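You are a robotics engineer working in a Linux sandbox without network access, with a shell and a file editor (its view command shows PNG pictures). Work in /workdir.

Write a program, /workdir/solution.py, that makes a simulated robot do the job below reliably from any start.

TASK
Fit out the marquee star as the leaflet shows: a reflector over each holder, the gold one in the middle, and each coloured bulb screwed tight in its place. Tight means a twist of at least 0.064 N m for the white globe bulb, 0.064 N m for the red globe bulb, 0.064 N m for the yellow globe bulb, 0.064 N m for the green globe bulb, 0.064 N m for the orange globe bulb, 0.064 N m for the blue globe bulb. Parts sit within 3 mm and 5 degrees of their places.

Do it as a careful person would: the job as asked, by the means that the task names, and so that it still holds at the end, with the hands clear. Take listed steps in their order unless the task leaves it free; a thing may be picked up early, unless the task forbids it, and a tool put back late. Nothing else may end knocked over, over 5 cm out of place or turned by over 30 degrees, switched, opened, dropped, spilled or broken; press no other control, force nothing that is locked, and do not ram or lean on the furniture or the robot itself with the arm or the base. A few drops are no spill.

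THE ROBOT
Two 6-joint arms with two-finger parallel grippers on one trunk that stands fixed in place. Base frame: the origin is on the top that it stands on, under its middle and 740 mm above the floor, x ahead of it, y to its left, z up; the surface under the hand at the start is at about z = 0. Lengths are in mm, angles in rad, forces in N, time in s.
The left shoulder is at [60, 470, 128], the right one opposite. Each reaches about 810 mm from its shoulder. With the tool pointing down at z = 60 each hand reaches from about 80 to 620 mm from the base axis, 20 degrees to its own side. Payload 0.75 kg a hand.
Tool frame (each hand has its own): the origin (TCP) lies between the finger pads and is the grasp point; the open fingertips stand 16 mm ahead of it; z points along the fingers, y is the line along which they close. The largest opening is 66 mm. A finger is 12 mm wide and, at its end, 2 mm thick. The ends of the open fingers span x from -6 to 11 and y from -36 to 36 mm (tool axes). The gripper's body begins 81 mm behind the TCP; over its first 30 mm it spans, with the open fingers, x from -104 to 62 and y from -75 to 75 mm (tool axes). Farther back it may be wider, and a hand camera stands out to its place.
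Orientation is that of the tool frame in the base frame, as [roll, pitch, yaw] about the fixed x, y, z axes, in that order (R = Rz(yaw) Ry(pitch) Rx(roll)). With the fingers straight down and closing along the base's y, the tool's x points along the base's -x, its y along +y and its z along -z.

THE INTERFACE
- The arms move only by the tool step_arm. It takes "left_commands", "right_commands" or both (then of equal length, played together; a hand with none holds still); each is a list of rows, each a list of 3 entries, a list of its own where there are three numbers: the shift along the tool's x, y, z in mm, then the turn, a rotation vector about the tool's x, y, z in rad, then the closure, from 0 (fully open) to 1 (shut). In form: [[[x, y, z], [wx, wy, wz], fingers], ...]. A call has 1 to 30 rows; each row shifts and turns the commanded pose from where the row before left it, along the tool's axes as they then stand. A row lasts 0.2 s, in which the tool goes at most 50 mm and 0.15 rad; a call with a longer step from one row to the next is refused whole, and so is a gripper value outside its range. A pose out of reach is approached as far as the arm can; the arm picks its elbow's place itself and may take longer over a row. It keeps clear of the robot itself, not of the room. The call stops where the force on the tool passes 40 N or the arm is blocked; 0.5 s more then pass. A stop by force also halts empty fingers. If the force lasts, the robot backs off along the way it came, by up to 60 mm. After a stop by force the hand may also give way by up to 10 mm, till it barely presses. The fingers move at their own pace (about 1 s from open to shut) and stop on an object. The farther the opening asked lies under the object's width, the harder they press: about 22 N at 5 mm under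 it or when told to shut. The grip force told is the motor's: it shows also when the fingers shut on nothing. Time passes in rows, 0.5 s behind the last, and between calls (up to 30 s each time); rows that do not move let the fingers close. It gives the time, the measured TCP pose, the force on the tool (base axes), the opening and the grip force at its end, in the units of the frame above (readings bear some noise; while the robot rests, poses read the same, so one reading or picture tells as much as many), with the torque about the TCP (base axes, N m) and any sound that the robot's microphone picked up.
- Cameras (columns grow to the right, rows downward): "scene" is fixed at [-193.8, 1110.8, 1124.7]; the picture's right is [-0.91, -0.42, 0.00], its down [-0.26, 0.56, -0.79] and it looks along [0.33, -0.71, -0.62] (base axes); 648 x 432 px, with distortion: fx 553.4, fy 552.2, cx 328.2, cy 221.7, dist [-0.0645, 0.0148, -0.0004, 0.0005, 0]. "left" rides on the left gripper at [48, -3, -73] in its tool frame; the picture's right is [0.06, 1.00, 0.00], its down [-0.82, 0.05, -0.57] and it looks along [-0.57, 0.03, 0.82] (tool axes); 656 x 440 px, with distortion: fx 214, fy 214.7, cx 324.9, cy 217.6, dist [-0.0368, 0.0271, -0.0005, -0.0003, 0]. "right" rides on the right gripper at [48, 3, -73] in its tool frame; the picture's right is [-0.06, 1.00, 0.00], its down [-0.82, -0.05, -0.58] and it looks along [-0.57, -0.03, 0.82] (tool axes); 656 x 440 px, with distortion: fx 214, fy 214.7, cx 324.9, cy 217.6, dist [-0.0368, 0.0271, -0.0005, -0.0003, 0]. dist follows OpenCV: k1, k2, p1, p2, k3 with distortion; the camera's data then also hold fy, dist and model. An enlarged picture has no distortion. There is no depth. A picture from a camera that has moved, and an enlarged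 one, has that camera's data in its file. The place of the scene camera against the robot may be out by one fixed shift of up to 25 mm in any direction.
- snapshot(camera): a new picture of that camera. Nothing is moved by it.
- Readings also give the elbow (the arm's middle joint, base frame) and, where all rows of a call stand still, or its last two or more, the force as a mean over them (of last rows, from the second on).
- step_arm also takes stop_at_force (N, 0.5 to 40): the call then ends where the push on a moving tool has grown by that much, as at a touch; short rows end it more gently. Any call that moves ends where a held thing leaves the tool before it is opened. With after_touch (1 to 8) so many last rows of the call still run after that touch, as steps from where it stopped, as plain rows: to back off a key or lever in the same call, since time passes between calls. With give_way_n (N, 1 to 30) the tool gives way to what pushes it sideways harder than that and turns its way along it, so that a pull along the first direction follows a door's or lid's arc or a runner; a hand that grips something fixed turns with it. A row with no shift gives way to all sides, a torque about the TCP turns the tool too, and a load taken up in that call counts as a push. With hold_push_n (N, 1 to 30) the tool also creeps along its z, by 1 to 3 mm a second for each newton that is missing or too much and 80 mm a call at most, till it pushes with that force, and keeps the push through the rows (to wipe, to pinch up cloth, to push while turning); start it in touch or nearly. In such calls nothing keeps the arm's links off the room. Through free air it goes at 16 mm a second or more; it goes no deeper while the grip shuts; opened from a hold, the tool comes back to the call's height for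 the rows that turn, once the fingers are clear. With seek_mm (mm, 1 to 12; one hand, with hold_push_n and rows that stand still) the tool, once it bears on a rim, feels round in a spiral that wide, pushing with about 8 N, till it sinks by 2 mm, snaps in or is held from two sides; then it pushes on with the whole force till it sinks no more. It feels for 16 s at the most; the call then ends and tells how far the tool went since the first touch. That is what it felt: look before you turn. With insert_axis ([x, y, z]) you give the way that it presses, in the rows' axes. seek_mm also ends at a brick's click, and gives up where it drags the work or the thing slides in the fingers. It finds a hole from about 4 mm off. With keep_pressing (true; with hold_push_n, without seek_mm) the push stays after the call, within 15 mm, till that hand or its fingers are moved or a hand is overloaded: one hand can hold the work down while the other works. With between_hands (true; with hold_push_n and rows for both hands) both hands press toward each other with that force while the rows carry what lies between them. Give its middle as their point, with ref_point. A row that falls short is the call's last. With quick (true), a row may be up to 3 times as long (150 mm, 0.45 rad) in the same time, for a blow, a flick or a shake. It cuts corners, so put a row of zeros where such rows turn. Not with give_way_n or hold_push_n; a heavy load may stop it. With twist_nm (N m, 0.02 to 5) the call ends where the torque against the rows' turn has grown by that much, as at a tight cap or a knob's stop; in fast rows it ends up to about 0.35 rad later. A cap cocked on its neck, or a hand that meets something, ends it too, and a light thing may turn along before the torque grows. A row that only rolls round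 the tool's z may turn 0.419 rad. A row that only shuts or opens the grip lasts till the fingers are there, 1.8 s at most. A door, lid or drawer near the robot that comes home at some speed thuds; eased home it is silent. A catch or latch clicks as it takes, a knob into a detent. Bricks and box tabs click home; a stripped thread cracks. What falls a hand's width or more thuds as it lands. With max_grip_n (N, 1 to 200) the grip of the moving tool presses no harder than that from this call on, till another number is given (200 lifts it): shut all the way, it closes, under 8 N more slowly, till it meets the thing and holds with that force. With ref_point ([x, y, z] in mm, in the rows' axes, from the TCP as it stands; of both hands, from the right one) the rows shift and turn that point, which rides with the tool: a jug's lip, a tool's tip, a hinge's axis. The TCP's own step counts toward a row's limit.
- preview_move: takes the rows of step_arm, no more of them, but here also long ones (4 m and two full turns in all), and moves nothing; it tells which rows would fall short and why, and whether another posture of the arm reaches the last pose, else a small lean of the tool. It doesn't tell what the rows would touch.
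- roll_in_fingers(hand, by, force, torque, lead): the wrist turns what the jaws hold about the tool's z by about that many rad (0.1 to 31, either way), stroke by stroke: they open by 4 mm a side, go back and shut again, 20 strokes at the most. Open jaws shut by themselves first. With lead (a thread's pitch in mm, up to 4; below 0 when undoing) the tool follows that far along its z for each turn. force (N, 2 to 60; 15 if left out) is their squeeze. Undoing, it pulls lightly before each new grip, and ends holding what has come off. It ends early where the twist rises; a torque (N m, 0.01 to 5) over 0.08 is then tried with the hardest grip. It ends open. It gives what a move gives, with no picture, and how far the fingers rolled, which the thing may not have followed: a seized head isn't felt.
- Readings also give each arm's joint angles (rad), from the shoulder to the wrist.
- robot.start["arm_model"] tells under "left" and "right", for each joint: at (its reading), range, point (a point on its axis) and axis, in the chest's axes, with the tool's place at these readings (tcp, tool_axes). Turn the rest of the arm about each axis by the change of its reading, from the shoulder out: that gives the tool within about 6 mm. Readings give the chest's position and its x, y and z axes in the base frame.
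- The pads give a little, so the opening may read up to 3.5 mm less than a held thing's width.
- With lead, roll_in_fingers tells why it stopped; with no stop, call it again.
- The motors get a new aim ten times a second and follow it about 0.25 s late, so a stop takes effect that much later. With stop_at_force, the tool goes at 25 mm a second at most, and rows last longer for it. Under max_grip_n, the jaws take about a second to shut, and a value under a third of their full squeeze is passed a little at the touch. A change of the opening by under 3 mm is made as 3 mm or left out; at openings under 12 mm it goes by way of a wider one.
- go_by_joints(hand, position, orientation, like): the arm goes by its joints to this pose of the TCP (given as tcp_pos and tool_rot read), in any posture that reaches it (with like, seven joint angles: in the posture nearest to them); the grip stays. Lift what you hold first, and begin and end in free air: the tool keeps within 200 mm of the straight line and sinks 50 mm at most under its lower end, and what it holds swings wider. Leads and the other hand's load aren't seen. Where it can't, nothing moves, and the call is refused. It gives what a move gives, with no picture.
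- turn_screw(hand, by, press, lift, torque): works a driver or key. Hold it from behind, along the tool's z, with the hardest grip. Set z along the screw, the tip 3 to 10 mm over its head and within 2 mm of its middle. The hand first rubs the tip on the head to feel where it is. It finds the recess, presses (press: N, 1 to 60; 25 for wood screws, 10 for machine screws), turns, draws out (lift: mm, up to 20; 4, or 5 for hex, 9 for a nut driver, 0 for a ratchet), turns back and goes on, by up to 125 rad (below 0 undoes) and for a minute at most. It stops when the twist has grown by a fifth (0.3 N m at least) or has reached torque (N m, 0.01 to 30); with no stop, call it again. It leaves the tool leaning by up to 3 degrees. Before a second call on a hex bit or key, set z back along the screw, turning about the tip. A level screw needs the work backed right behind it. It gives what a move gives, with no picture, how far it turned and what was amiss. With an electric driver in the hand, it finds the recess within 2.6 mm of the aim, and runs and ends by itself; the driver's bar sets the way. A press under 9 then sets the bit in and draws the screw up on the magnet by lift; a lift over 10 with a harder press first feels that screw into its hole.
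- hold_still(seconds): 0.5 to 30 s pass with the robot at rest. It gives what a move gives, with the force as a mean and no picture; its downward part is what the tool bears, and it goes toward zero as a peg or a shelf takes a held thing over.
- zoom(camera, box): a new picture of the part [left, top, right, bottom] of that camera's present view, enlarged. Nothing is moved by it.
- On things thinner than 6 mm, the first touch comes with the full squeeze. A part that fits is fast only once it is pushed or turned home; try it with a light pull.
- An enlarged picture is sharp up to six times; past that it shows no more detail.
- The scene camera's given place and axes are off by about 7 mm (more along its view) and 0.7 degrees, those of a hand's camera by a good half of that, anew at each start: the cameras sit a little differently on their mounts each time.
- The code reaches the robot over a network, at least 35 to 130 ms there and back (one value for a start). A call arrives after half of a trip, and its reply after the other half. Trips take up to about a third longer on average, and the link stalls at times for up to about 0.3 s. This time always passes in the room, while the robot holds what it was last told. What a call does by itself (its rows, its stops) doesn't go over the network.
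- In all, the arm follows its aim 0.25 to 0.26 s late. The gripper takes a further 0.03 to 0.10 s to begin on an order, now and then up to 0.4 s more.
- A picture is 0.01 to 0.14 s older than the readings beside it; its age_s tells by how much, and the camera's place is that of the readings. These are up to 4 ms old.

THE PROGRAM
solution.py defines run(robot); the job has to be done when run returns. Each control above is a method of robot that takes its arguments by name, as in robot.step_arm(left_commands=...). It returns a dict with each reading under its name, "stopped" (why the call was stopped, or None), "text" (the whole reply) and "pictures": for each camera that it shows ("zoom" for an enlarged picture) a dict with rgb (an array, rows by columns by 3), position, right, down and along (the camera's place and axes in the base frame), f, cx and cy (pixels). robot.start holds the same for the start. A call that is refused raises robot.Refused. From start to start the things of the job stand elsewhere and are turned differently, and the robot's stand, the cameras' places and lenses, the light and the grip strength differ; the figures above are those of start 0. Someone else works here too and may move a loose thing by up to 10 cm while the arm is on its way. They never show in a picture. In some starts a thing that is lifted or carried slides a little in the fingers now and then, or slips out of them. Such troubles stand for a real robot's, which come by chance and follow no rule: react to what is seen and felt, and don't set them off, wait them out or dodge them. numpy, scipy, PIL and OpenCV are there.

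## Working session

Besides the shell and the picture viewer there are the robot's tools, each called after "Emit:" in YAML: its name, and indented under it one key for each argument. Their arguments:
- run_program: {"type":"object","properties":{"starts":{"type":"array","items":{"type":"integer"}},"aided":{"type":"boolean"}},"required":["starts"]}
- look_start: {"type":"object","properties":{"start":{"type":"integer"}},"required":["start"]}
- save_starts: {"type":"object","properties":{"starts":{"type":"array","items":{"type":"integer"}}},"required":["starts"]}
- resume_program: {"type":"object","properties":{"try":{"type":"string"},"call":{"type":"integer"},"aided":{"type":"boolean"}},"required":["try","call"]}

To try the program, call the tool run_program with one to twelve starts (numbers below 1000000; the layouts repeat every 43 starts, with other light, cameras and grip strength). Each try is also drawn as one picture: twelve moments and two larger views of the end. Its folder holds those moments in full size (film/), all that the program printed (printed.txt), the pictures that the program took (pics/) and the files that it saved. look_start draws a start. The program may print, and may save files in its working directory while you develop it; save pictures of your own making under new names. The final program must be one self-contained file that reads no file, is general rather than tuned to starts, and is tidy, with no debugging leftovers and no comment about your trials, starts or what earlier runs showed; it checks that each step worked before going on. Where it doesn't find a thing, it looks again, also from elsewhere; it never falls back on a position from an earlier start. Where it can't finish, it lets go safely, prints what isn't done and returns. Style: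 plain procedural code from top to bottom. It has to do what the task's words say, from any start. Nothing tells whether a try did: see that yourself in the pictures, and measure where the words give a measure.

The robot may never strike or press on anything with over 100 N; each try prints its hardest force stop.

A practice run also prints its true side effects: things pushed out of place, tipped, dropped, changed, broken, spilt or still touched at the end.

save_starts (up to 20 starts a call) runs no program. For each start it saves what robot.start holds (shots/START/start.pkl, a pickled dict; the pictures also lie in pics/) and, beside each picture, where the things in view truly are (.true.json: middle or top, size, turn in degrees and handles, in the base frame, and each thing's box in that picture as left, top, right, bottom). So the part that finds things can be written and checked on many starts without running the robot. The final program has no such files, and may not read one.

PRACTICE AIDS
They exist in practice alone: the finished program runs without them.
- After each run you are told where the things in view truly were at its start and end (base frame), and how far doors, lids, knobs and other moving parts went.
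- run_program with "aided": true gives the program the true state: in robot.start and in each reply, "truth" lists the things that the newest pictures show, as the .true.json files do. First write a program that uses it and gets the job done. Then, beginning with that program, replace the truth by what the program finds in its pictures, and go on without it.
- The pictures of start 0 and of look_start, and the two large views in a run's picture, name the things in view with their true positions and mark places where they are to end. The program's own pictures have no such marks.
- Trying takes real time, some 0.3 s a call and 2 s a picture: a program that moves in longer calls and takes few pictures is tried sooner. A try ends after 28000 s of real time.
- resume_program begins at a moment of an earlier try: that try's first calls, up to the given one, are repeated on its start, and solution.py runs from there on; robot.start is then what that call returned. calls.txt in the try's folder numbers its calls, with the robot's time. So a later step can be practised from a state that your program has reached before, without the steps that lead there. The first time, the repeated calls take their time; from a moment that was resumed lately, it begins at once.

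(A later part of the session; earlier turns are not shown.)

```bash
cd /workdir && cat src/f_handling.py
```

```text
# ---------------------------------------------------------------- picking up and setting down

# Per kind of part: the openings to take it and to let it go with, the grip force, and the range of its held width.
OPENING = {'reflector': OPEN, 'bulb': 58.0}
RELEASE = {'reflector': 59.0, 'bulb': 52.0}
GRIP_FORCE = {'reflector': 10, 'bulb': 8}
HELD_WIDTH = {'reflector': (44, 53), 'bulb': (31, 43)}
# How much farther toward the fingertips a part may sit where there is no room for a deep grip.
SHALLOWER = {'reflector': 3.5, 'bulb': 5.5}
# Heights of the origins over a holder's top: of a seated reflector, and of a bulb set in and screwed home.
REFLECTOR_SEATED, BULB_SET_IN, BULB_HOME = 1.5, 32.8, 25.0
# Places of the board's frame at which a part may be laid down.
RESTING_PLACES = [(x, y, MAT_Z if abs(y) < MAT_HALF[1] else 0) for y in (-267, -440, -480, 200, 250, 300, -160)
                  for x in (0, -60, 60, -110, 110)]


def holder_pose(holder, height=0.0):
    return placed(STAR) @ frame(HOLDERS[holder] + Z * height)


def offset_from(holder, pose):
    """Where a pose's origin is against a holder's top."""
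    return pose[:3, 3] - holder_pose(holder)[:3, 3]


def seat_height(thing):
    return REFLECTOR_SEATED if thing['kind'] == 'reflector' else BULB_SET_IN


def nearest_hand(point):
    return min(HANDS, key=lambda hand: norm(point - SHOULDER[hand]))


def holding(hand, grip, pose, width, ignore, **margins):
    """The cost and pose of the tool that best holds a part, with this grip, at a pose; the part may spin."""
    tools = [pose @ turn(Z, spin) @ inverse(grip) for spin in np.arange(0, 360, 12) * DEG]
    leans = [np.pi - tilt_of(tool) for tool in tools]
    candidates = [(lean / 2, tool) for lean, tool in zip(leans, tools) if lean < 50 * DEG]
    return choose_pose(hand, candidates, width, ignore, **margins)


def plan_grasp(thing, grips, target=None, cramped=None):
    """The cost, hand, tool pose and opening for taking a part by one of the (cost, grip) pairs, on its way to a target.

    In a cramped place the fingers open less, may take it by their very tips, and make do with that gap."""
    kind, best = thing['kind'], (np.inf, None, None, None)
    width, least = OPENING[kind], 6
    if cramped:
        width, least = RELEASE[kind], cramped
        grips = grips + [(cost + 1, raised(grip, SHALLOWER[kind])) for cost, grip in grips]
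    for hand in HANDS:
        for cost, grip in grips:
            if cost >= best[0]:
                continue
            more, tool = holding(hand, grip, thing['pose'], width, [thing], least=least)
            if tool is not None and target is not None:
                more += holding(hand, grip, target, RELEASE[kind], [thing])[0]
            if cost + more < best[0]:
                best = (cost + more, hand, tool, width)
    return best


def free_places(thing):
    """Points of the board or the table with nothing near, the nearest first."""
    places = carry(placed(BOARD), RESTING_PLACES)
    places = places[scene_distance(places + Z * 38, [thing]) > 34]
    return places[np.argsort(norm(places - thing['pose'][:3, 3]))]


def refit_reflector(picture, pose):
    """The pose of a reflector that an enlarged picture shows at or near this one; None if it is not there."""
    fits = [fit_thing('reflector', pose, picture, *search)
            for search in ((2, 0.06, (4, 2.5, 1.5, 1, 1)), (4, 0.2, (10, 6, 4, 2.5, 1.5, 1, 1)))]
    if all(counts[0, 0] < 0.8 * counts[0, 1] for _, counts in fits):
        camera = picture['pose'][:3, :3]
        shifts = np.mgrid[-3:4, -7:8, -6:7:3].reshape(3, -1).T @ camera.T
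        tipped = [pose @ turn(camera[:, 0] @ pose[:3, :3], tip * DEG) for tip in range(-28, 29, 4)]
        fits += [fit_thing('reflector', start, picture, 3, 0.15, (4, 2.5, 1.5, 1, 1))
                 for start in likely_reflectors(picture, tipped, shifts)]
    found, counts = max(fits, key=lambda fit: fit[1][0, 0])
    say('refit', picture['call'], counts.ravel(), len(fits))  # DEV
    return found if counts[0, 0] > 0.55 * max(counts[0, 1], 60) else None


def refit_bulb(picture, bulb):
    """The pose of a bulb that is about where it is believed to be, or None. Notes whether its stem shows."""
    pose = bulb['pose']
    held = arms[picture['hand']]['held'] is bulb
    centre = find_globe(picture, bulb['colour'], pose[:3, 3], least_tint=0 if held else 0.15)
    if centre is None:
        return None
    axes = axes_between(0, 55 * DEG)
    found, score = search_axis([picture], [centre], bulb['colour'], axes @ pose[:3, :3].T, 15 * np.arccos(axes[:, 2]))
    say('refit', picture['call'], 'score %.0f turned %.1f' % (score, angle_between(found[:3, 2], pose[:3, 2]) / DEG))  # DEV
    bulb['stem_shows'] = score > 11
    return found if bulb['stem_shows'] else frame(centre - pose[:3, 3]) @ pose


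def refit(picture, thing):
    return refit_reflector(picture, thing['pose']) if thing['kind'] == 'reflector' else refit_bulb(picture, thing)


def grips_it(hand, kind):
    return HELD_WIDTH[kind][0] < arms[hand]['width'] < HELD_WIDTH[kind][1]


def measure_held(robot, hand):
    """Finds how the part lies in the fingers."""
    thing = arms[hand]['held']
    require(grips_it(hand, thing['kind']), 'the part has slipped out')
    middle = carry(true_pose(hand) @ thing['grip'], -Z * 8)
    picture = look(robot, hand, middle, 32)[1]
    pose = refit(picture, thing)
    require(pose is not None, 'the part does not show in the fingers')
    thing.update(pose=pose, grip=inverse(true_pose(hand)) @ pose)
    kp('held', [picture], thing['kind'], thing['colour'], pose); say('grip', thing['grip'][:3, 3], thing['grip'][:3, 2] / DEG, 'tilt %.1f' % (tilt_of(pose) / DEG))  # DEV


def hover(robot, hand, thing, tool, width):
    """Looks at a part from above the tool pose that takes it; returns that pose corrected, or None to plan anew."""
    use(robot, hand)
    if abs(arms[hand]['width'] - width) > 2:
        set_grip(robot, hand, width)
    travel(robot, hand, raised(tool, 42))
    before = thing['pose']
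    pictures = look(robot, hand, before[:3, 3], 40)
    pose = refit(pictures[1], thing)
    if pose is None and thing['kind'] == 'reflector':
        pose = refit_reflector(pictures[1], search_reflector(pictures[0], before[:3, 3], 24)[0])
    kp('hover', pictures[1:], thing['kind'], thing['colour'], pose)  # DEV
    if pose is None:
        forget(thing)
    require(pose is not None, 'the part is no longer where it was')
    thing['pose'], shift = pose, pose[:3, 3] - before[:3, 3]
    say('hover shift', shift, 'turn %.1f' % (angle_between(pose[:3, 2], before[:3, 2]) / DEG))  # DEV
    return frame(shift) @ tool if norm(shift) < 6 and angle_between(pose[:3, 2], before[:3, 2]) < 10 * DEG else None


def pick_up(robot, thing, target, grips, other_grips):
    """Lifts a part, by a grip that gets it to the target or else by one of the others; returns the hand."""
    kind = thing['kind']
    for _ in range(4):
        for wishes in ((grips, target), (other_grips, None), (other_grips, None, 6), (other_grips, None, 3)):
            _, hand, tool, width = plan_grasp(thing, *wishes)
            if hand is not None:
                break
        require(hand, 'the part cannot be got at')
        say('planned', hand, (inverse(tool) @ thing['pose'])[:3, 2] / DEG, 'lean %.0f' % (180 - tilt_of(tool) / DEG), width)  # DEV
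        tool = hover(robot, hand, thing, tool, width)
        if tool is not None:
            break
    require(tool is not None, 'the part does not look the same twice')
    point = carry(inverse(tool), thing['pose'][:3, 3])
    slide(robot, hand, tool)
    settle(robot, hand, tool, point, 1.3)
    rep(hand, 'at part', tool, point)  # DEV
    thing.update(seat=None, taken_at=tool, grip=inverse(true_pose(hand)) @ thing['pose'])
    thing['grip'][1, 3] = 0
    arms[hand]['held'] = thing
    set_grip(robot, hand, 0, max_grip_n=GRIP_FORCE[kind])
    if not grips_it(hand, kind):
        setbacks.append((hand, arms[hand]['q']))
        raise RuntimeError('the fingers did not close on the part')
    slide(robot, hand, raised(true_pose(hand), 25))
    measure_held(robot, hand)
    require(thing['grip'][2, 3] - point[2] < 10, 'the part has slid to the fingertips')
    return hand


def let_go(robot, hand):
    """Opens the fingers and lifts them clear."""
    arm = arms[hand]
    thing, arm['held'] = arm['held'], None
    thing['pose'] = true_pose(hand) @ thing['grip']
    set_grip(robot, hand, RELEASE[thing['kind']])
    slide(robot, hand, raised(true_pose(hand), 40))


def put_down(robot, hand, tool):
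    """Sets the held part down with the tool at this pose, or without one where it was taken."""
    thing = arms[hand]['held']
    tool = thing['taken_at'] if tool is None else tool
    travel(robot, hand, raised(tool, 25))
    look(robot, hand)
    slide(robot, hand, raised(tool, 5))
    sink(robot, hand, raised(tool, -2), thing['grip'][:3, 3])
    rep(hand, 'put down', tool, thing['grip'][:3, 3])  # DEV
    let_go(robot, hand)


def carry_to(robot, hand, holder, depth):
    """Carries the held part to a little above a holder; tells whether its grip allows that."""
    thing = arms[hand]['held']
    tool = holding(hand, thing['grip'], holder_pose(holder, seat_height(thing)), RELEASE[thing['kind']], [thing],
                   least=4, room=-0.05)[1]
    if tool is None:
        return False
    travel(robot, hand, raised(tool, depth - seat_height(thing) + 20))
    measure_held(robot, hand)
    return True


def tool_over(hand, holder, height):
    """The tool pose nearest to the present one that holds the part upright at this height over a holder."""
    grip = arms[hand]['held']['grip']
    pose = true_pose(hand) @ grip
    upright = swing(pose[:3, 2], Z) @ pose
    upright[:3, 3] = holder_pose(holder, height)[:3, 3]
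    return upright @ inverse(grip)


def line_up(robot, hand, holder, depth):
    """Brings the held part's lower end, which lies depth under its origin, just over a holder's mouth."""
    thing = arms[hand]['held']
    for tries in range(12):
        goal, end = tool_over(hand, holder, depth), carry(thing['grip'], -Z * depth)
        error, aside = miss(hand, goal, end), norm(final_steps(hand, goal, end)[2])
        say('line up', error, 'aside %.2f' % aside)  # DEV
        q = readings_for(hand, goal)
        require(joint_room(q) > -0.1 and clearance(hand, q, arms[hand]['width'], [thing]) > 3,
                'the grip no longer serves')
        if tilt_of(thing['pose']) > max(2.5, 0.5 * tries) * DEG or aside > 5 or not -12 < error[2] < -1:
            slide(robot, hand, raised(goal, 8))
        elif aside > max(0.95, 0.6 + 0.12 * tries):
            steer(robot, hand, goal, end, 0.75)
        else:
            return
        measure_held(robot, hand)
    raise RuntimeError('the part could not be lined up with its holder')


def lift_again(robot, hand):
    slide(robot, hand, raised(true_pose(hand), 14))
    measure_held(robot, hand)


# ---------------------------------------------------------------- the reflectors

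def reflector_grip(lean):
    """The fingers take a reflector by its outer wall, their tips 11 mm under its rim."""
    pad = np.array([3.5 + 3 * np.sin(lean), 0, 12])
    depth = 11.3 - 5 * np.cos(lean) - (5.5 - 3 * abs(np.sin(lean))) * abs(np.sin(lean))
    return inverse(tool_pose(-Z * depth, 0, lean) @ frame(-pad))


REFLECTOR_GRIPS = [(abs(lean - 10) / 100 + (abs(lean - 10) / 45) ** 3, reflector_grip(lean * DEG))
                   for lean in (10, 0, 20, -10, 28, 35, -20, 42, -30)]


def plan_laying_flat(hand, reflector):
    """The tool pose that lays the held reflector on a free place."""
    plans = [holding(hand, reflector['grip'], frame(place + Z * BOWL_DEPTH), RELEASE['reflector'], [reflector], least=3)
             for place in free_places(reflector)[:12]]
    return min([(cost + number / 10, tool) for number, (cost, tool) in enumerate(plans)] + [(np.inf, None)],
               key=lambda plan: plan[0])[1]


def put_on(robot, hand, holder):
    """Lowers the held reflector over a holder; tells whether the holder has come through its hole."""
    thing = arms[hand]['held']
    line_up(robot, hand, holder, BOWL_DEPTH)
    end = carry(thing['grip'], -Z * BOWL_DEPTH)
    entry, goal = tool_over(hand, holder, BOWL_DEPTH - 3), tool_over(hand, holder, REFLECTOR_SEATED - 1)
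    aim = aim_to_sink(hand)
    send(robot, hand, [aim + final_steps(hand, entry, end)[0], aim + sum(final_steps(hand, goal, end)[:2])])
    doubt_star(0.3)
    measure_held(robot, hand)
    offset = offset_from(holder, thing['pose'] @ frame(-Z * BOWL_DEPTH))
    rep(hand, 'put on', goal, end); say('offset', offset, 'tilt %.1f' % (tilt_of(thing['pose']) / DEG))  # DEV
    return offset[2] < -7 and norm(offset[:2]) < 3.5


def sits_on(picture, holder):
    """Whether an enlarged picture shows a reflector seated on a holder."""
    pose = refit_reflector(picture, holder_pose(holder, REFLECTOR_SEATED))
    if pose is None:
        return False
    offset = offset_from(holder, pose)
    say('seated', holder, offset, '%.1f' % (tilt_of(pose) / DEG))  # DEV
    return norm(offset[:2]) < 2.8 and offset[2] < REFLECTOR_SEATED + 2.8 and tilt_of(pose) < 4.5 * DEG


def inspect_holder(robot, holder):
    """Looks down at a holder, from several sides if need be; tells whether a reflector sits on it."""
    hand = nearest_hand(holder_pose(holder)[:3, 3])
    use(robot, hand)
    for facing in (0, 1.2, -1.2):
        place = holder_pose(holder)[:3, 3]
        pose = viewpoint(hand, place, 75, outward(hand, place) + facing)
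        if pose is not None:
            travel(robot, hand, pose)
            picture = look(robot, hand)[0]
            if sits_on(enlarge(robot, picture, holder_pose(holder)[:3, 3], 35), holder):
                return True
    return False


def note_seated(holder):
    seat = frame(HOLDERS[holder] + Z * REFLECTOR_SEATED)
    things.append({'kind': 'reflector', 'colour': METALS[holder], 'pose': placed(STAR) @ seat, 'seat': seat})


def reflector_on(holder):
    return next((thing for thing in things
                 if is_seated(thing) and norm(thing['seat'][:3, 3] - HOLDERS[holder]) < 20), None)


def has_reflector(holder):
    return reflector_on(holder) is not None


def fit_reflector(robot, holder):
    loose = loose_parts(robot, 'reflector', METALS[holder])
    target = holder_pose(holder, REFLECTOR_SEATED)
    in_the_way = [thing for thing in loose if thing['pose'][2, 3] > RIM_Z]
    reflector = min(in_the_way or loose, key=lambda thing: min(plan_grasp(thing, REFLECTOR_GRIPS, target)[0],
                                                               9 + plan_grasp(thing, REFLECTOR_GRIPS)[0]))
    hand = pick_up(robot, reflector, target, REFLECTOR_GRIPS, REFLECTOR_GRIPS)
    require(carry_to(robot, hand, holder, BOWL_DEPTH), 'the grip does not serve')
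    for _ in range(3):
        if put_on(robot, hand, holder):
            break
        lift_again(robot, hand)
    else:
        raise RuntimeError('the reflector did not go over its holder')
    let_go(robot, hand)
    forget(reflector)
    picture = look(robot, hand, holder_pose(holder)[:3, 3], 35)[1]
    require(sits_on(picture, holder) or inspect_holder(robot, holder), 'the reflector is not seated')
    note_seated(holder)
```

```bash
cd /workdir && cat src/g_bulbs.py src/h_main.py
```

```text
# ---------------------------------------------------------------- the bulbs

def bulb_grip(angle, side):
    """A grip on a bulb's globe, its cap that far from the fingers' direction and that far round from the camera."""
    return frame([1.5, 0, 3]) @ swing(Z, -heading(side * DEG) * np.sin(angle * DEG) - Z * np.cos(angle * DEG))


# With the first grips the camera sees the cap go into a holder; the others only serve to lay a bulb down better.
FITTING_GRIPS = [(abs(angle - 34) / 40 + abs(side) / 50, bulb_grip(angle, side))
                 for side in (0, 25, -25) for angle in (34, 39, 28, 43)]
TURNING_GRIPS = [(abs(angle - 75) / 100 + abs(side) / 150, bulb_grip(angle, side))
                 for side in (0, 22, -22, 42, -42, 180, 158, -158, 138, -138)
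                 for angle in (75, 60, 90, 105, 45, 120, 135, 150)]
LYING_TILT = 64 * DEG
# The wrist's angles at the start and the end of a screwing stroke.
STROKE_START, STROKE_END = -2.8, 2.8
# Twists (N m), the wrist's friction included: as the cap begins to seat, when it is tight, and at the thread's end.
TWIST_RISING, TWIST_TIGHT, TWIST_AT_END = 0.055, 0.1, 0.17


def view_globe(robot, hand, bulb, pose):
    """An enlarged picture of a bulb from this pose; takes over where its globe is."""
    place = bulb['pose'][:3, 3]
    travel(robot, hand, pose)
    pictures = look(robot, hand, place, 55)
    centre = search_globe(pictures, bulb['colour'], place)
    kp('globe', pictures, bulb['colour'], place, centre)  # DEV
    if centre is None:
        forget(bulb)
        sought_in_vain.append((bulb['colour'], place))
    require(centre is not None, 'the bulb is no longer where it was')
    bulb['pose'] = frame(centre - place) @ bulb['pose']
    return pictures[1], centre


def note_standing(bulb, centre):
    """Notes and tells whether a bulb, with its globe at this centre, stands in its holder."""
    holder = COLOURS.index(bulb['colour'])
    offset = offset_from(holder, frame(centre))
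    say('globe on', offset)  # DEV
    standing = norm(offset[:2]) < 4.5 and BULB_HOME - 2.8 < offset[2] < CAP_END + 0.5
    bulb.update(pose=frame(centre), seat=frame(HOLDERS[holder] + Z * offset[2]) if standing else None)
    return standing


def examine_bulb(robot, bulb):
    """Finds how a bulb stands or lies, from above and from beside it."""
    hand = nearest_hand(bulb['pose'][:3, 3])
    use(robot, hand)
    pose = viewpoint(hand, bulb['pose'][:3, 3], 70)
    require(pose is not None, 'a bulb is out of sight')
    views = [view_globe(robot, hand, bulb, pose)]
    centre = views[0][1]
    if note_standing(bulb, centre) or norm(carry(placed(BOARD), RACK_HOLES + Z * COLLAR_END) - centre).min() < 7:
        return
    axes, out = axes_between((48 if centre[2] < 40 else 8) * DEG, np.pi), outward(hand, centre)
    bulb['pose'] = search_axis(*zip(*views), bulb['colour'], axes)[0]
    across = (np.arctan2(*bulb['pose'][1::-1, 2]) - out) % np.pi - np.pi / 2
    for facing in (across, across - np.copysign(1.2, across), across - np.copysign(2.4, across)):
        pose = viewpoint(hand, bulb['pose'][:3, 3], 55, out + facing, 20 * DEG)
        if pose is None:
            continue
        views.append(view_globe(robot, hand, bulb, pose))
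        bulb['pose'], score = search_axis(*zip(*views), bulb['colour'], axes)
        say('lies', bulb['pose'][:3, 3], 'tilt %.0f way %.0f' % (tilt_of(bulb['pose']) / DEG, np.arctan2(*bulb['pose'][1::-1, 2]) / DEG), 'score %.0f' % score)  # DEV
        if score > 32:
            return


def plan_turning(hand, bulb):
    """The tool pose that lays the held bulb down best for a grip that fits it; one let go nearly level stays so."""
    hanging = angle_between(bulb['grip'][:3, 2], -Z)
    tilts = np.unique(np.clip(LYING_TILT + np.array([3, 20, 40, 70]) * DEG, hanging - 45 * DEG, hanging + 45 * DEG))
    best = (np.inf, None)
    for number, place in enumerate(free_places(bulb)):
        for way in np.arange(0, 360, 15) * DEG:
            for tilt in tilts:
                pose = frame(place + Z * max(GLOBE, CAP_END * np.cos(tilt) + 4), Z * way) @ turn(Y, tilt)
                cost = number / 10 + 3 * (tilt - tilts[0])
                if tilt > LYING_TILT + 11 * DEG:
                    cost += 2.5
                elif cost < best[0]:
                    lying = pose @ turn(Y, LYING_TILT - tilt)
                    cost += min(2.5, *(more + holding(hand, grip, lying, OPENING['bulb'], [bulb], least=10)[0]
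                                       for more, grip in FITTING_GRIPS[:2]))
                if cost < best[0]:
                    more, tool = holding(hand, bulb['grip'], pose, RELEASE['bulb'], [bulb], least=5)
                    best = min(best, (cost + more, tool), key=lambda entry: entry[0])
        if best[0] < 1.4 + number / 3:
            break
    say('turning cost %.2f' % best[0], number)  # DEV
    return best[1]


def is_fitting(bulb):
    """Whether the held bulb lies so in the fingers that the camera can guide its cap."""
    cap = -bulb['grip'][:3, 2]
    return bulb['stem_shows'] and cap[0] > 0.3 and cap[2] > 0.64


def set_in(robot, hand, holder):
    """Lowers the held bulb's cap into a holder and stands it upright; tells whether it is in."""
    bulb = arms[hand]['held']
    require(is_fitting(bulb), 'the bulb has turned in the fingers')
    line_up(robot, hand, holder, CAP_END)
    for higher, aside in ((0.1, 1.7), (0.7, 1.7), (1.3, 3)):
        before = bulb['grip']
        sink(robot, hand, tool_over(hand, holder, BULB_SET_IN - 2.5), carry(before, -Z * CAP_END))
        doubt_star(0.3)
        measure_held(robot, hand)
        globe, tip = offset_from(holder, bulb['pose']), offset_from(holder, bulb['pose'] @ frame(-Z * CAP_END))
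        say('set in: globe', globe, 'tip', tip)  # DEV
        on_rim = globe[2] > BULB_SET_IN + 2 and norm(bulb['grip'][:3, 3] - before[:3, 3]) > 2
        if on_rim or norm(tip[:2]) > 2.5 or tilt_of(bulb['pose']) > 9 * DEG:
            return False
        if globe[2] < BULB_SET_IN + higher and norm(globe[:2]) < aside:
            return True
        if norm(globe[:2]) > 1.5:
            steer(robot, hand, tool_over(hand, holder, globe[2]), bulb['grip'][:3, 3], 0.9)
    return False


def insert_bulb(robot, bulb, holder):
    """Takes a bulb to its holder and leaves it standing there, laying it down first if its grip does not serve."""
    for _ in range(4):
        examine_bulb(robot, bulb)
        if bulb['seat'] is not None:
            return
        hand = pick_up(robot, bulb, holder_pose(holder, BULB_SET_IN), FITTING_GRIPS, TURNING_GRIPS)
        if is_fitting(bulb) and carry_to(robot, hand, holder, CAP_END):
            break
        put_down(robot, hand, plan_turning(hand, bulb))
    else:
        raise RuntimeError('the bulb could not be taken by a grip that fits it')
    for _ in range(4):
        if set_in(robot, hand, holder):
            break
        lift_again(robot, hand)
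    else:
        raise RuntimeError('the cap did not go into its holder')
    let_go(robot, hand)
    bulb['seat'] = frame(HOLDERS[holder] + Z * BULB_SET_IN)


def roll(robot, hand, angle, **options):
    """Turns the tool about its own axis; returns why it was stopped, or None."""
    arm = arms[hand]
    count = int(abs(angle) / 0.4) + 1
    rows = [[[0, 0, 0], [0, 0, angle / count], arm['closure']]] * count
    stopped = note(robot.step_arm(**{hand + '_commands': rows}, **options))['stopped']
    arm['aim'] = arm['aim'] + np.eye(6)[5] * angle
    if stopped:
        forget_aim(hand)
    return stopped


def twist_on(hand):
    """The torque that works against screwing in."""
    reply = arms[hand]['reply']
    return -read_pose(reply, hand)[:3, 2] @ reply[hand + '_torque']


def screwing_pose(hand, centre, wrist):
    """The tool upright round a globe, with its last joint at this angle."""
    pose = tool_pose(centre + Z * 2, outward(hand, centre))
    return pose @ turn(Z, wrist - readings_for(hand, pose)[5])


def above_globe(hand, centre, wrist):
    """A pose over a globe, leaning a little so that the arm reaches it."""
    lean = swing(-Z, heading(outward(hand, centre)) * 0.15 - Z)
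    return frame(centre + Z * 42) @ lean @ frame(-centre) @ screwing_pose(hand, centre, wrist)


def globe_height(robot, hand, bulb, holder):
    """How high the globe of a bulb that stands in a holder is over the holder's top."""
    picture = look(robot, hand, bulb['pose'][:3, 3], 32)[1]
    centre = find_globe(picture, bulb['colour'], bulb['pose'][:3, 3])
    kp('on', [picture], bulb['colour'], centre)  # DEV
    bulb['seat'] = None
    require(centre is not None and note_standing(bulb, centre), 'the bulb does not stand in its holder')
    return offset_from(holder, bulb['pose'])[2]


def tighten(robot, hand):
    """Turns on in small steps, so that the fingers never slip and drag the star; returns the twist once tight."""
    twists = [TWIST_RISING]
    while arms[hand]['q'][5] < STROKE_END - 0.2 and len(twists) < 90:
        roll(robot, hand, 0.25 if max(twists[-2:]) < TWIST_RISING else 0.04)
        readings = [twist_on(hand)]
        while np.mean(readings) > TWIST_RISING and len(readings) < 3:
            note(robot.hold_still(seconds=0.5))
            readings.append(twist_on(hand))
        twists.append(np.mean(readings))
        if twists[-1] > TWIST_AT_END or (len(twists) > 13 and np.percentile(twists[-13:], 25) > TWIST_TIGHT):
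            say('twist %.2f' % twists[-1], 'at %.2f' % arms[hand]['q'][5], np.array(twists[-12:]))  # DEV
            return max(twists)
    say('not tight', np.array(twists[-12:]))  # DEV
    return None


def stroke(robot, hand, holder, height):
    """Grips the globe, turns it on and lets go; returns the twist once tight. A cap that binds early is turned back."""
    arm, twist = arms[hand], None
    goal = screwing_pose(hand, holder_pose(holder, height)[:3, 3], arm['q'][5])
    settle(robot, hand, goal, Z * 2, 1.0)
    rep(hand, 'settled', goal, Z * 2)  # DEV
    set_grip(robot, hand, 0, max_grip_n=14)
    require(grips_it(hand, 'bulb'), 'the fingers did not close on the bulb')
    sink(robot, hand, raised(true_pose(hand), -2.5), Z * 2)
    if height < BULB_HOME + 2.8:
        twist = tighten(robot, hand)
    elif roll(robot, hand, STROKE_END - arm['q'][5], twist_nm=0.75 * TWIST_AT_END):
        roll(robot, hand, max(STROKE_START - arm['q'][5], -2.0))
    rep(hand, 'stroke')  # DEV
    set_grip(robot, hand, RELEASE['bulb'])
    doubt_star(0.7)
    return twist


def screw_in(robot, bulb, holder):
    """Screws a bulb home stroke by stroke, until the twist has risen and the globe is all the way down."""
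    centre = holder_pose(holder, BULB_SET_IN)[:3, 3]
    hand = max(HANDS, key=lambda hand: readings_for(hand, screwing_pose(hand, centre, 0))[2])
    use(robot, hand)
    set_grip(robot, hand, RELEASE['bulb'])
    travel(robot, hand, above_globe(hand, centre, STROKE_START))
    height = globe_height(robot, hand, bulb, holder)
    slide(robot, hand, screwing_pose(hand, holder_pose(holder, height + 2)[:3, 3], STROKE_START))
    for _ in range(10):
        height = globe_height(robot, hand, bulb, holder)
        twist = stroke(robot, hand, holder, height)
        if twist and globe_height(robot, hand, bulb, holder) < BULB_HOME + 2:
            bulb['twist'] = twist
            break
        roll(robot, hand, STROKE_START - arms[hand]['q'][5])
    slide(robot, hand, above_globe(hand, bulb['pose'][:3, 3], arms[hand]['q'][5]))
    require('twist' in bulb, 'the bulb did not get tight')


def bulb_in(holder):
    return next((bulb for bulb in parts('bulb', COLOURS[holder]) if bulb['seat'] is not None), None)


def is_tight(holder):
    return bulb_in(holder) is not None and 'twist' in bulb_in(holder)


def bulbs_over(holder):
    return [bulb for bulb in parts('bulb') if norm(offset_from(holder, bulb['pose'])) < 55]


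def check_reflector(robot, holder):
    """Makes sure that a reflector is still on its holder; where it does not show, a stray bulb may hide it."""
    if bulbs_over(holder) or inspect_holder(robot, holder):
        return
    for other, colour in enumerate(COLOURS):
        if bulb_in(other) is None and not bulbs_over(holder):
            examine_bulb(robot, loose_parts(robot, 'bulb', colour)[0])
    if not bulbs_over(holder):
        forget(reflector_on(holder))
    raise RuntimeError('the reflector does not show on its holder')


def fit_bulb(robot, holder):
    if bulb_in(holder) is None:
        bulb = loose_parts(robot, 'bulb', COLOURS[holder])[0]
        check_reflector(robot, holder)
        require(all(other is bulb for other in bulbs_over(holder)), 'another bulb is in the way')
        insert_bulb(robot, bulb, holder)
    screw_in(robot, bulb_in(holder), holder)


# ---------------------------------------------------------------- the job

ROUNDS, MOST_SETBACKS = 5, 10


def free_hand(robot, hand):
    """After a trouble: lays down what the hand still holds, or opens it, and takes it up."""
    arm = arms[hand]
    thing = arm['held']
    if thing is not None:
        set_grip(robot, hand, 0)
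        if grips_it(hand, thing['kind']):
            slide(robot, hand, raised(true_pose(hand), 20))
            plan = plan_laying_flat if thing['kind'] == 'reflector' else plan_turning
            put_down(robot, hand, plan(hand, thing))
            return
        forget(thing)
        arm['held'] = None
        set_grip(robot, hand, OPENING[thing['kind']])
    elif arm['closure'] > 0.5:
        set_grip(robot, hand, RELEASE['bulb'])
    height = true_pose(hand)[2, 3]
    if height < 125:
        slide(robot, hand, raised(true_pose(hand), min(130 - height, 50)))


def attempt(robot, step, *arguments):
    """Runs a step; after a trouble it frees the hands. Tells whether the step went through."""
    try:
        say('===', step.__name__, *arguments)  # DEV
        step(robot, *arguments)
        return True
    except (RuntimeError, ValueError, robot.Refused) as trouble:
        print('%s: %s' % (step.__name__, trouble))  # FINAL
        say('TROUBLE', step.__name__, trouble)  # DEV
    for hand in HANDS:
        for _ in range(3):
            try:
                free_hand(robot, hand)
                break
            except (RuntimeError, ValueError, robot.Refused) as trouble:
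                print('free_hand: %s' % trouble)  # FINAL
                say('TROUBLE free_hand', trouble)  # DEV
    return False


def bulb_order(holder):
    """The middle bulb first, while there is room round it; then those that stand highest."""
    return holder > 0, -max([bulb['pose'][2, 3] for bulb in parts('bulb', COLOURS[holder])], default=0)


def work(robot, step, holder, is_done):
    """Tries a step twice at most; after many knocks and misses nothing more is tried."""
    for _ in range(2):
        if not is_done(holder) and len(setbacks) < MOST_SETBACKS:
            attempt(robot, step, holder)
            checkpoint('%d' % len(_LOG))  # DEV


def run(robot):
    wake_arms(robot)
    if attempt(robot, get_bearings) or attempt(robot, get_bearings):
        for round_ in range(ROUNDS):
            for holder in (0, 5, 1, 4, 2, 3):
                work(robot, fit_reflector, holder, has_reflector)
            if round_ >= 2 or all(map(has_reflector, range(len(HOLDERS)))):
                for holder in sorted(range(len(HOLDERS)), key=bulb_order):
                    work(robot, fit_bulb, holder, lambda holder: is_tight(holder) or not has_reflector(holder))
    for hand in HANDS:
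        attempt(robot, park, hand)
    for holder, colour in enumerate(COLOURS):
        if not has_reflector(holder):
            print('Not done: the reflector for the %s bulb.' % colour)
        if is_tight(holder):
            print('The %s bulb is screwed home with %.2f N m.' % (colour, bulb_in(holder)['twist']))
        else:
            print('Not done: the %s bulb.' % colour)
```

```bash
cd /workdir && cat src/b_camera.py
```

```text
# ---------------------------------------------------------------- pictures and edges

# The three edges that outline a finger, as corners in the tool frame with the gripper open.
FINGER = np.array([[13.45, 47.35, -11.2], [8.4, 33.26, 16.7], [-1.6, 33.0, 15.7], [-20.27, 38.22, -35.2]])


def as_picture(data, hand, zoom=1.0):
    arm = arms[hand]
    return {'hand': hand, 'q': arm['q'], 'width': arm['width'], 'zoom': zoom,
            'rgb': cv2.GaussianBlur(data['rgb'].astype(np.float32), (0, 0), 0.6 + 0.1 * zoom) + 1,
            'f': np.array([data['f'], data.get('fy', data['f'])]), 'centre': np.array([data['cx'], data['cy']]) - 0.5,
            'dist': np.array(data.get('dist', np.zeros(5)), float), 'pose': true_pose(hand) @ arm['mount']}


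def snap(robot, hand):
    return as_picture(robot.snapshot(camera=hand)['pictures'][hand], hand)


def enlarge(robot, picture, point, radius):
    """An enlarged picture of what lies within radius of a point of the picture just taken."""
    height, width = picture['rgb'].shape[:2]
    middle = np.nan_to_num(project(picture, point))
    half = np.clip(radius * picture['f'][0] / norm(point - picture['pose'][:3, 3]), 45, 160) * np.array([1.48, 1])
    middle = np.clip(middle, half, [width, height] - half)
    box = np.r_[middle - half, middle + half].round().astype(int).tolist()
    data = robot.zoom(camera=picture['hand'], box=box)['pictures']['zoom']
    return as_picture(data, picture['hand'], data['f'] / picture['f'][0])


def project(picture, points, pose=None):
    """Pixels of points; NaN for those behind the camera or far outside its view."""
    pose = picture['pose'] if pose is None else pose
    local = (points - pose[:3, 3]) @ pose[:3, :3]
    depth = np.where(local[..., 2] > 0.4 * norm(local), local[..., 2], np.nan)
    x, y = local[..., 0] / depth, local[..., 1] / depth
    k1, k2, p1, p2 = picture['dist'][:4]
    r2 = x * x + y * y
    radial = 1 + r2 * (k1 + r2 * k2)
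    return np.stack([x * radial + 2 * p1 * x * y + p2 * (r2 + 2 * x * x),
                     y * radial + p1 * (r2 + 2 * y * y) + 2 * p2 * x * y], -1) * picture['f'] + picture['centre']


def sample(image, pixels):
    flat = np.nan_to_num(pixels, nan=-9).reshape(-1, 2).astype(np.float32)
    padded = np.resize(flat, (len(flat) // 1000 + 1, 1000, 2))
    values = cv2.remap(image, padded, None, cv2.INTER_LINEAR, borderMode=cv2.BORDER_REPLICATE)
    return values.reshape(-1, *image.shape[2:])[:len(flat)].reshape(pixels.shape[:-1] + image.shape[2:])


def finger_corners(width):
    corners = FINGER - Y * (OPEN - min(width, OPEN)) / 2
    return np.array([corners, corners[::-1] * [1, -1, 1]])


def clear_view(picture):
    """A mask of the pixels that the hand's own fingers do not cover."""
    if 'clear' not in picture:
        mask = np.ones(picture['rgb'].shape[:2], np.uint8)
        right, left = project(picture, finger_corners(picture['width']), arms[picture['hand']]['mount'])
        for (far, tip, heel, low), side in ((right, 1), (left[::-1], -1)):
            outline = [far, tip, heel, low + 3 * (low - heel), [side * 9000, 9000], [side * 9000, far[1] - 150]]
            cv2.fillPoly(mask, [np.int32(outline)], 0)
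        mask[[0, -1]] = mask[:, [0, -1]] = 0
        picture['clear'] = cv2.erode(mask, np.ones((3, 3), np.uint8), iterations=int(2 + picture['zoom']))
    return picture['clear']


def in_view(picture, pixels):
    return sample(clear_view(picture), pixels) > 0


def is_white(rgb):
    return (rgb.min(-1) > 0.55 * rgb.max(-1)) & (rgb[..., 1] > 80)


def is_red(rgb):
    return (rgb[..., 0] > 1.6 * rgb[..., 1]) & (rgb[..., 1] < 1.6 * rgb[..., 2]) & (rgb[..., 0] > 35)


def is_wood(rgb):
    return (rgb[..., 0] > 1.45 * rgb[..., 2]) & (rgb[..., 0] < 1.8 * rgb[..., 1]) & (rgb[..., 1] > 1.1 * rgb[..., 2])


def is_mat(rgb):
    return (rgb[..., 0] < 1.5 * rgb[..., 2]) & (rgb[..., 2] < 1.6 * rgb[..., 0]) & (rgb.max(-1) < 160)


# Kinds of edge: from the colours inside and outside and the slope across, its strength and whether it is one.
def star_edge(inner, outer, slope):
    return -slope[..., 1], is_white(inner) & is_red(outer)


def holder_edge(inner, outer, slope):
    return slope[..., 0], (inner.max(-1) < 70) & (outer[..., 0] > 2 * inner[..., 0]) & ~is_red(inner)


def mat_edge(inner, outer, slope):
    return slope[..., 0], is_mat(inner) & is_wood(outer)


def rack_edge(inner, outer, slope):
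    return -slope[..., 0], is_wood(inner) & is_mat(outer)


def hole_edge(inner, outer, slope):
    return slope[..., 0], is_wood(outer) & (inner[..., 0] < 0.75 * outer[..., 0])


def leaflet_edge(inner, outer, slope):
    return -slope[..., 2], is_white(inner) & (outer[..., 2] < 0.8 * inner[..., 2])


def finger_edge(inner, outer, slope):
    return slope.mean(-1), inner.max(-1) < 110


def any_edge(inner, outer, slope):
    return norm(slope) / 1.7, True


def curve_normals(pixels):
    """Outward normals of curves that run counter-clockwise round their inside."""
    along = np.gradient(pixels, axis=-2)
    return unit(np.stack([-along[..., 1], along[..., 0]], -1))


def find_edges(picture, kind, pixels, normals, reach):
    """For each pixel, how far along its normal the edge lies; NaN where there is none."""
    side = int(4 + picture['zoom'])
    count = int(2 * reach) + 1
    steps = np.arange(-count - side, count + side + 1) * 0.5
    places = pixels[:, None] + steps[:, None] * normals[:, None]
    profile = ndimage.gaussian_filter1d(sample(picture['rgb'], places), 1.0, axis=1)
    slope = np.gradient(profile, 0.5, axis=1)[:, side:-side]
    strength, fitting = kind(profile[:, :-2 * side], profile[:, 2 * side:], slope)
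    if kind is not finger_edge:
        fitting = fitting & in_view(picture, places[:, side:-side])
    before, here, after = strength[:, :-2], strength[:, 1:-1], strength[:, 2:]
    steps = steps[side + 1:-side - 1]
    peaks = (here > before) & (here >= after) & (here > 2.0) & fitting[:, 1:-1]
    scores = peaks * np.sqrt(np.abs(here)) * np.exp(-(steps / reach) ** 2)
    best = np.arange(len(pixels)), scores.argmax(1)
    fine = 0.25 * (before - after)[best] / np.minimum((before - 2 * here + after)[best], -1e-6)
    return np.where(scores[best] > 0, steps[best[1]] + fine, np.nan)


def fit_edges(model, mean, cov, reaches, start=None):
    """Moves a model's curves onto the edges in its pictures, held back by a prior.

    model(x) lists (picture, kind of edge, curves in pixels). Returns x, its covariance and,
    per entry, how many points lie on an edge and how many are in view."""
    values, vectors = np.linalg.eigh(cov)
    root = vectors * np.sqrt(np.maximum(values, 1e-14))
    v = np.zeros(len(mean)) if start is None else np.linalg.solve(root, start - mean)

    def all_pixels(entries):
        return np.concatenate([curves.reshape(-1, 2) for _, _, curves in entries])

    for reach in reaches:
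        entries = model(mean + root @ v)
        normals = [curve_normals(curves).reshape(-1, 2) for _, _, curves in entries]
        gaps, scales, shown = [], [], []
        for (picture, kind, curves), normal in zip(entries, normals):
            pixels, scale = curves.reshape(-1, 2), picture['zoom'] ** (0.5 if reach < 3 else 1)
            seen = np.isfinite(normal[:, 0]) & (kind is finger_edge or in_view(picture, pixels))
            gap = np.full(len(pixels), np.nan)
            if seen.any():
                gap[seen] = find_edges(picture, kind, pixels[seen], normal[seen], reach * scale)
            gaps.append(gap)
            scales.append(np.full(len(gap), scale))
            shown.append(seen.sum())
        here, normals, scales = all_pixels(entries), np.concatenate(normals), np.concatenate(scales)
        slopes = np.stack([((all_pixels(model(mean + root @ v + 1e-4 * column)) - here) * normals).sum(1) * 1e4
                           for column in root.T], 1) / scales[:, None]
        gap = np.concatenate(gaps) / scales
        used = np.isfinite(gap) & np.isfinite(slopes).all(1)
        gap, slopes, step = np.where(used, gap, 0), np.where(used[:, None], slopes, 0), np.zeros(len(v))
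        for spread in reach * np.array([1.0, 0.5, 0.3, 0.2, 0.2]):
            weights = used / (1 + ((gap - slopes @ step) / spread) ** 2) ** 1.5 / (2 * spread) ** 2
            information = slopes.T @ (slopes * weights[:, None]) + np.eye(len(v))
            step = np.linalg.solve(information, slopes.T @ (weights * gap) - v)
        v = v + step
    close = np.split(used & (np.abs(gap - slopes @ step) < 0.7), np.cumsum([len(g) for g in gaps])[:-1])
    counts = np.array([[part.sum() for part in close], shown]).T
    return mean + root @ v, root @ np.linalg.inv(information) @ root.T, counts


def calibrate_mount(hand, pictures):
    """Finds where the camera sits on the gripper from the outline of the open fingers."""
    picture = dict(pictures[0], rgb=np.max([p['rgb'] for p in pictures], 0))
    corners = finger_corners(OPEN)
    edges = lines(corners[:, :-1].reshape(-1, 3), corners[:, 1:].reshape(-1, 3), 12, 0.15)
    mount = arms[hand]['mount']
    normals = curve_normals(project(picture, edges, mount))
    shifts = np.mgrid[-14:15, -14:15, -14:15:2].reshape(3, -1).T
    pixels = project(picture, edges[:, ::2] - shifts[:, None, None], mount)
    light = ndimage.gaussian_filter(np.log(picture['rgb'].mean(2) + 15), 1.3)
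    contrast = sample(light, pixels + 2 * normals[:, ::2]) - sample(light, pixels - 2 * normals[:, ::2])
    start = np.r_[shifts[np.clip(contrast, -0.3, 0.5).sum((1, 2)).argmax()], 0, 0, 0]

    def moved(x):
        return frame(x[:3]) @ mount @ frame(rotvec=x[3:])

    x, _, counts = fit_edges(lambda x: [(picture, finger_edge, project(picture, edges, moved(x)))], np.zeros(6),
                             np.diag(np.r_[[6.0] * 3, [0.35 * DEG] * 3] ** 2), (4, 2.5, 1.5, 1.5), start)
    arms[hand]['mount'] = moved(x)
    for picture in pictures:
        picture.pop('clear', None)
    return counts[0, 0] > 0.5 * counts[0, 1]


# ---------------------------------------------------------------- the star and the board

FACE_Z, RIM_Z, HOLDER_Z, MAT_Z, RACK_Z = 36.8, 40.7, 51.7, 11.2, 26.0
HOLDER_RADIUS, RACK_HOLE_RADIUS = 9.8, 6.3

# In the star's frame x points to the hanger. Holder 0 is the middle one, the others run counter-clockwise.
STAR_CORNERS = heading(np.arange(10) * 36 * DEG) * np.array([146.0, 74.0] * 5)[:, None]
HOLDERS = np.vstack([np.zeros(3), heading(np.arange(5) * FIFTH) * 81.8]) + Z * HOLDER_Z
HANGER = X * 158
COLOURS = ('white', 'red', 'yellow', 'green', 'orange', 'blue')
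METALS = ('gold',) + ('silver',) * 5

SQUARE = np.array([[1, -1, 0], [1, 1, 0], [-1, 1, 0], [-1, -1, 0]])
BOARD_FROM_STAR = np.array([21.7, 0, 0])
MAT_HALF, RACK_HALF = np.array([154, 364, 0]), np.array([124.7, 16.75, 0])
RACKS = np.array([[0, -214.7, 0], [0, -319.7, 0]])
RACK_HOLES = (RACKS[:, None] + np.outer([-95, 0, 95], X)).reshape(-1, 3) + Z * RACK_Z
CIRCLE, RING = heading(np.linspace(0, 2 * np.pi, 17)), heading(np.linspace(0, 2 * np.pi, 29))

# The leaflet stands behind the board and leans back: the corners of its sheet, from the middle of its foot.
LEAFLET_CORNERS = np.array([[0, -210, 0], [141, -210, 265], [141, 210, 265], [0, 210, 0]])
LEAFLET_FROM_BOARD = np.array([174.0, 0, 0])

# The leaflet's pose in the board's frame, and by how much it may be out sideways.
leaflet = {'pose': frame(LEAFLET_FROM_BOARD), 'doubt': 44}
# The parts: each a dict with kind, colour, pose (its z is the part's axis) and seat, its pose on the star or None.
things = []


def is_seated(thing):
    return thing['kind'] == 'reflector' and thing['seat'] is not None


def placed(part, state=None):
    x, y, yaw = (belief['mean'] if state is None else state)[part]
    return frame([x, y, 0], Z * yaw)


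def wall_edges(corners, eye, z_from_inside, z_from_outside, count):
    """The outline of a low wall: its foot or its top, by the side that the camera is on."""
    ends = np.roll(corners, -1, 0)
    inside = np.cross(ends - corners, eye - corners)[:, 2] > 0
    return lines(corners, ends, count) + np.where(inside, z_from_inside, z_from_outside)[:, None, None] * Z


def landmarks(eye, state):
    """The kinds of edge of the star, of its reflectors and of the board, each with its curves."""
    star, board = placed(STAR, state), placed(BOARD, state)
    over_star, over_board = carry(inverse(star), eye), carry(inverse(board), eye)
    away = HOLDERS - over_star
    far_halves = heading(np.arctan2(away[:, 1], away[:, 0])[:, None] + np.linspace(-1.6, 1.6, 13))
    rims = [carry(thing['seat'], RING * radius) for thing in things if is_seated(thing)
            for radius in (RIM_OUTER, RIM_INNER)]
    racks = [wall_edges(rack + SQUARE * RACK_HALF, over_board, RACK_Z, MAT_Z, 12) for rack in RACKS]
    of_star = ((star_edge, wall_edges(STAR_CORNERS, over_star, FACE_Z, RIM_Z, 16)),
               (holder_edge, HOLDERS[:, None] + HOLDER_RADIUS * far_halves),
               (any_edge, np.reshape(rims, (-1, len(RING), 3))))
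    of_board = ((mat_edge, wall_edges(SQUARE * MAT_HALF, over_board, MAT_Z, MAT_Z, 50)),
                (rack_edge, np.concatenate(racks)), (hole_edge, RACK_HOLES[:, None] + RACK_HOLE_RADIUS * CIRCLE))
    for _, curves in of_star:
        curves[unit(over_star - curves)[..., 2] < 0.25] = np.nan
    return ([(kind, carry(star, curves)) for kind, curves in of_star]
            + [(kind, carry(board, curves)) for kind, curves in of_board])


def without_things(picture, hide):
    """The picture with those things masked out as well."""
    mask = clear_view(picture).copy()
    for thing in hide:
        for points in body_of(thing):
            pixels = project(picture, carry(thing['pose'], points))
            if np.isfinite(pixels).all():
                cv2.fillConvexPoly(mask, cv2.convexHull(np.int32(pixels.round())), 0)
    return dict(picture, clear=mask)


def masked_for(picture):
    """For each kind of landmark, the picture without the things that hide it."""
    bare, over_reflectors = (without_things(picture, [t for t in things if not (keep and is_seated(t))])
                             for keep in (0, 1))
    return [bare, over_reflectors, over_reflectors, bare, bare, bare]


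def camera_pose(picture, state=None):
    return true_pose(picture['hand'], picture['q'], state) @ arms[picture['hand']]['mount']


def fit_landmarks(picture, start, star_spread, reaches, kinds=None):
    """The estimate that fits a picture best, searched from a start; and the counts of edge points."""
    hand, masked = picture['hand'], masked_for(picture)[:kinds]
    cov = belief['cov'].copy()
    cov[ARM[hand], ARM[hand]][SLACK, SLACK] += np.diag(SLACK_SPREAD ** 2) * 0.2
    cov[STAR, STAR] += np.diag([star_spread, star_spread, star_spread / 130]) ** 2
    free = np.r_[ARM[hand], STAR, BOARD]
    prior = cov[np.ix_(free, free)]

    def model(x):
        state = belief['mean'].copy()
        state[free] = x
        camera = camera_pose(picture, state)
        return [(shown, kind, project(shown, curves, camera))
                for shown, (kind, curves) in zip(masked, landmarks(camera[:3, 3], state))]

    rough = fit_edges(lambda x: [entry for entry in model(x) if entry[1] is not any_edge],
                      belief['mean'][free], prior, reaches, start[free])[0] if reaches else start[free]
    x, posterior, counts = fit_edges(model, belief['mean'][free], prior, (2.5, 1.5), rough)
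    gain = np.linalg.solve(prior, cov[free]).T
    cov -= gain @ (prior - posterior) @ gain.T
    return {'mean': belief['mean'] + gain @ (x - belief['mean'][free]), 'cov': (cov + cov.T) / 2}, counts


def nudged_star(picture, state):
    """The state with the star shifted and turned a little, to where its edges suit a picture best."""
    camera, masked = camera_pose(picture, state), masked_for(picture)
    shifts, best = spots_round(np.zeros(3), 12, 1.5), (-np.inf,)
    for yaw in np.arange(-4, 5, 2) * DEG:
        turned = state.copy()
        turned[STAR] += Z * yaw
        score = sum(evidence(shown, project(shown, curves + shifts[:, None, None], camera))
                    for shown, (_, curves) in zip(masked[:3], landmarks(camera[:3, 3], turned)))
        turned[STAR] += shifts[score.argmax()]
        best = max(best, (score.max(), turned), key=lambda entry: entry[0])
    return best[1]


def shifted_star(picture, state):
    """The state with the star wherever in a picture a white star with a red rim fits best."""
    cell, corner = 3.0, np.array([-50.0, -600.0])
    ground = np.dstack([*(np.mgrid[:300, :400] * cell + corner[:, None, None]), np.full((300, 400), FACE_Z)])
    pixels = project(picture, ground, camera_pose(picture, state))
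    colours, seen = sample(picture['rgb'], pixels), in_view(picture, pixels)
    white, red = np.float32(is_white(colours) & seen), np.float32(is_red(colours) & seen)
    best = (-np.inf,)
    for yaw in state[STAR][2] + np.arange(-36, 36, 4) * DEG:
        shape = np.zeros((121, 121), np.uint8)
        cv2.fillPoly(shape, [np.int32(carry(turn(Z, yaw), STAR_CORNERS)[:, 1::-1] / cell + 60.5)], 1)
        rim = np.float32(cv2.dilate(shape, np.ones((3, 3), np.uint8), iterations=4) - shape)
        score = cv2.filter2D(white, -1, shape - 2 * rim) + cv2.filter2D(red, -1, rim - shape)
        at = np.unravel_index(score.argmax(), score.shape)
        best = max(best, (score[at], *(np.array(at) * cell + corner), yaw))
    shifted = state.copy()
    shifted[STAR] = best[1:]
    return shifted


def locate(picture):
    """Corrects the estimate by the landmarks in a picture; where the star's do not fit, it may have been pushed."""
    estimate, counts = fit_landmarks(picture, belief['mean'], 0.1, (9, 4))
    for search, spread, reaches in ((nudged_star, 6, ()), (shifted_star, 40, (20, 10, 5))):
        found, shown = counts[:3].sum(0)
        if shown < 40 or found > 0.6 * shown:
            break
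        other, more = fit_landmarks(picture, search(picture, estimate['mean']), spread, reaches)
        if (more[:3, 0].sum() > max(1.3 * found + 12, 0.5 * more[:3, 1].sum())
                and more[:, 0].sum() > counts[:, 0].sum() + 12):
            say('star moved', other['mean'][STAR] - belief['mean'][STAR], counts[:3].ravel(), more[:3].ravel())  # DEV
            estimate, counts = other, more
    belief.update(estimate)
    picture['pose'] = camera_pose(picture)
    return counts  # DEV


def catch_star(picture):
    """Searches a whole picture for the star; tells whether it is there."""
    estimate, counts = fit_landmarks(picture, shifted_star(picture, belief['mean']), 0, (20, 10, 5), kinds=1)
    if counts[0, 0] < max(70, 0.7 * counts[0, 1]):
        return False
    belief.update(estimate)
    picture['pose'] = camera_pose(picture)
    return True


def expect_board():
    """Looks for the board under the star from now on."""
    belief['mean'][BOARD] = belief['mean'][STAR] + placed(STAR)[:3, :3] @ BOARD_FROM_STAR
    belief['cov'][BOARD] = belief['cov'][STAR]
    belief['cov'][:, BOARD] = belief['cov'][:, STAR]
    belief['cov'][BOARD, BOARD] += np.diag([10, 10, 0.03]) ** 2


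def find_hanger(picture):
    """Turns the star's frame to the point with the hanger's black mark; tells whether mark and board both show."""
    spots = np.array([[r, side, FACE_Z] for r in (104, 108, 120, 124, 128, 132) for side in (-1.5, 1.5)])
    pixels = project(picture, np.array([carry(placed(STAR) @ turn(Z, k * FIFTH), spots) for k in range(5)]))
    light = np.log(sample(picture['rgb'], pixels)[..., 1])
    contrast = (light[:, :4].mean(1) - light[:, 4:].mean(1)) * in_view(picture, pixels).all(1)
    say('hanger contrast', contrast)  # DEV
    if contrast.max() < 0.4:
        return False
    before = {name: value.copy() for name, value in belief.items()}
    belief['mean'][STAR][2] += contrast.argmax() * FIFTH
    expect_board()
    found, shown = fit_landmarks(picture, belief['mean'], 0.1, (20, 9, 4))[1][3:].sum(0)
    say('board', found, shown)  # DEV
    if found < 0.15 * shown:
        belief.update(before)
    return found >= 0.15 * shown


def find_leaflet(pictures):
    """Measures where the leaflet stands, if the pictures show enough of its two sides."""
    edges = lines(LEAFLET_CORNERS, np.roll(LEAFLET_CORNERS, -1, 0), 24)

    def moved(x):
        return frame(LEAFLET_FROM_BOARD + [x[0], x[1], 0], Z * x[2])

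    def model(x):
        curves = carry(placed(BOARD) @ moved(x), edges)
        return [(picture, leaflet_edge, project(picture, part))
                for part in (curves[::2], curves[1::2]) for picture in pictures]

    fits = [fit_edges(model, np.zeros(3), np.diag([6, 40, DEG]) ** 2, (9, 5, 3), Y * y) for y in range(-60, 61, 15)]
    x, _, counts = max(fits, key=lambda fit: fit[2][:, 0].sum())
    found, shown = counts[:len(pictures)].sum(0)
    say('leaflet', x * [1, 1, 1 / DEG], found, shown, counts[len(pictures):].sum(0))  # DEV
    if found > max(12, 0.25 * shown):
        leaflet.update(pose=moved(x), doubt=5)


def doubt_star(shift):
    """Allows for the star having been pushed along by about so many mm."""
    belief['cov'][STAR, STAR] += np.diag([shift, shift, shift / 150]) ** 2
```

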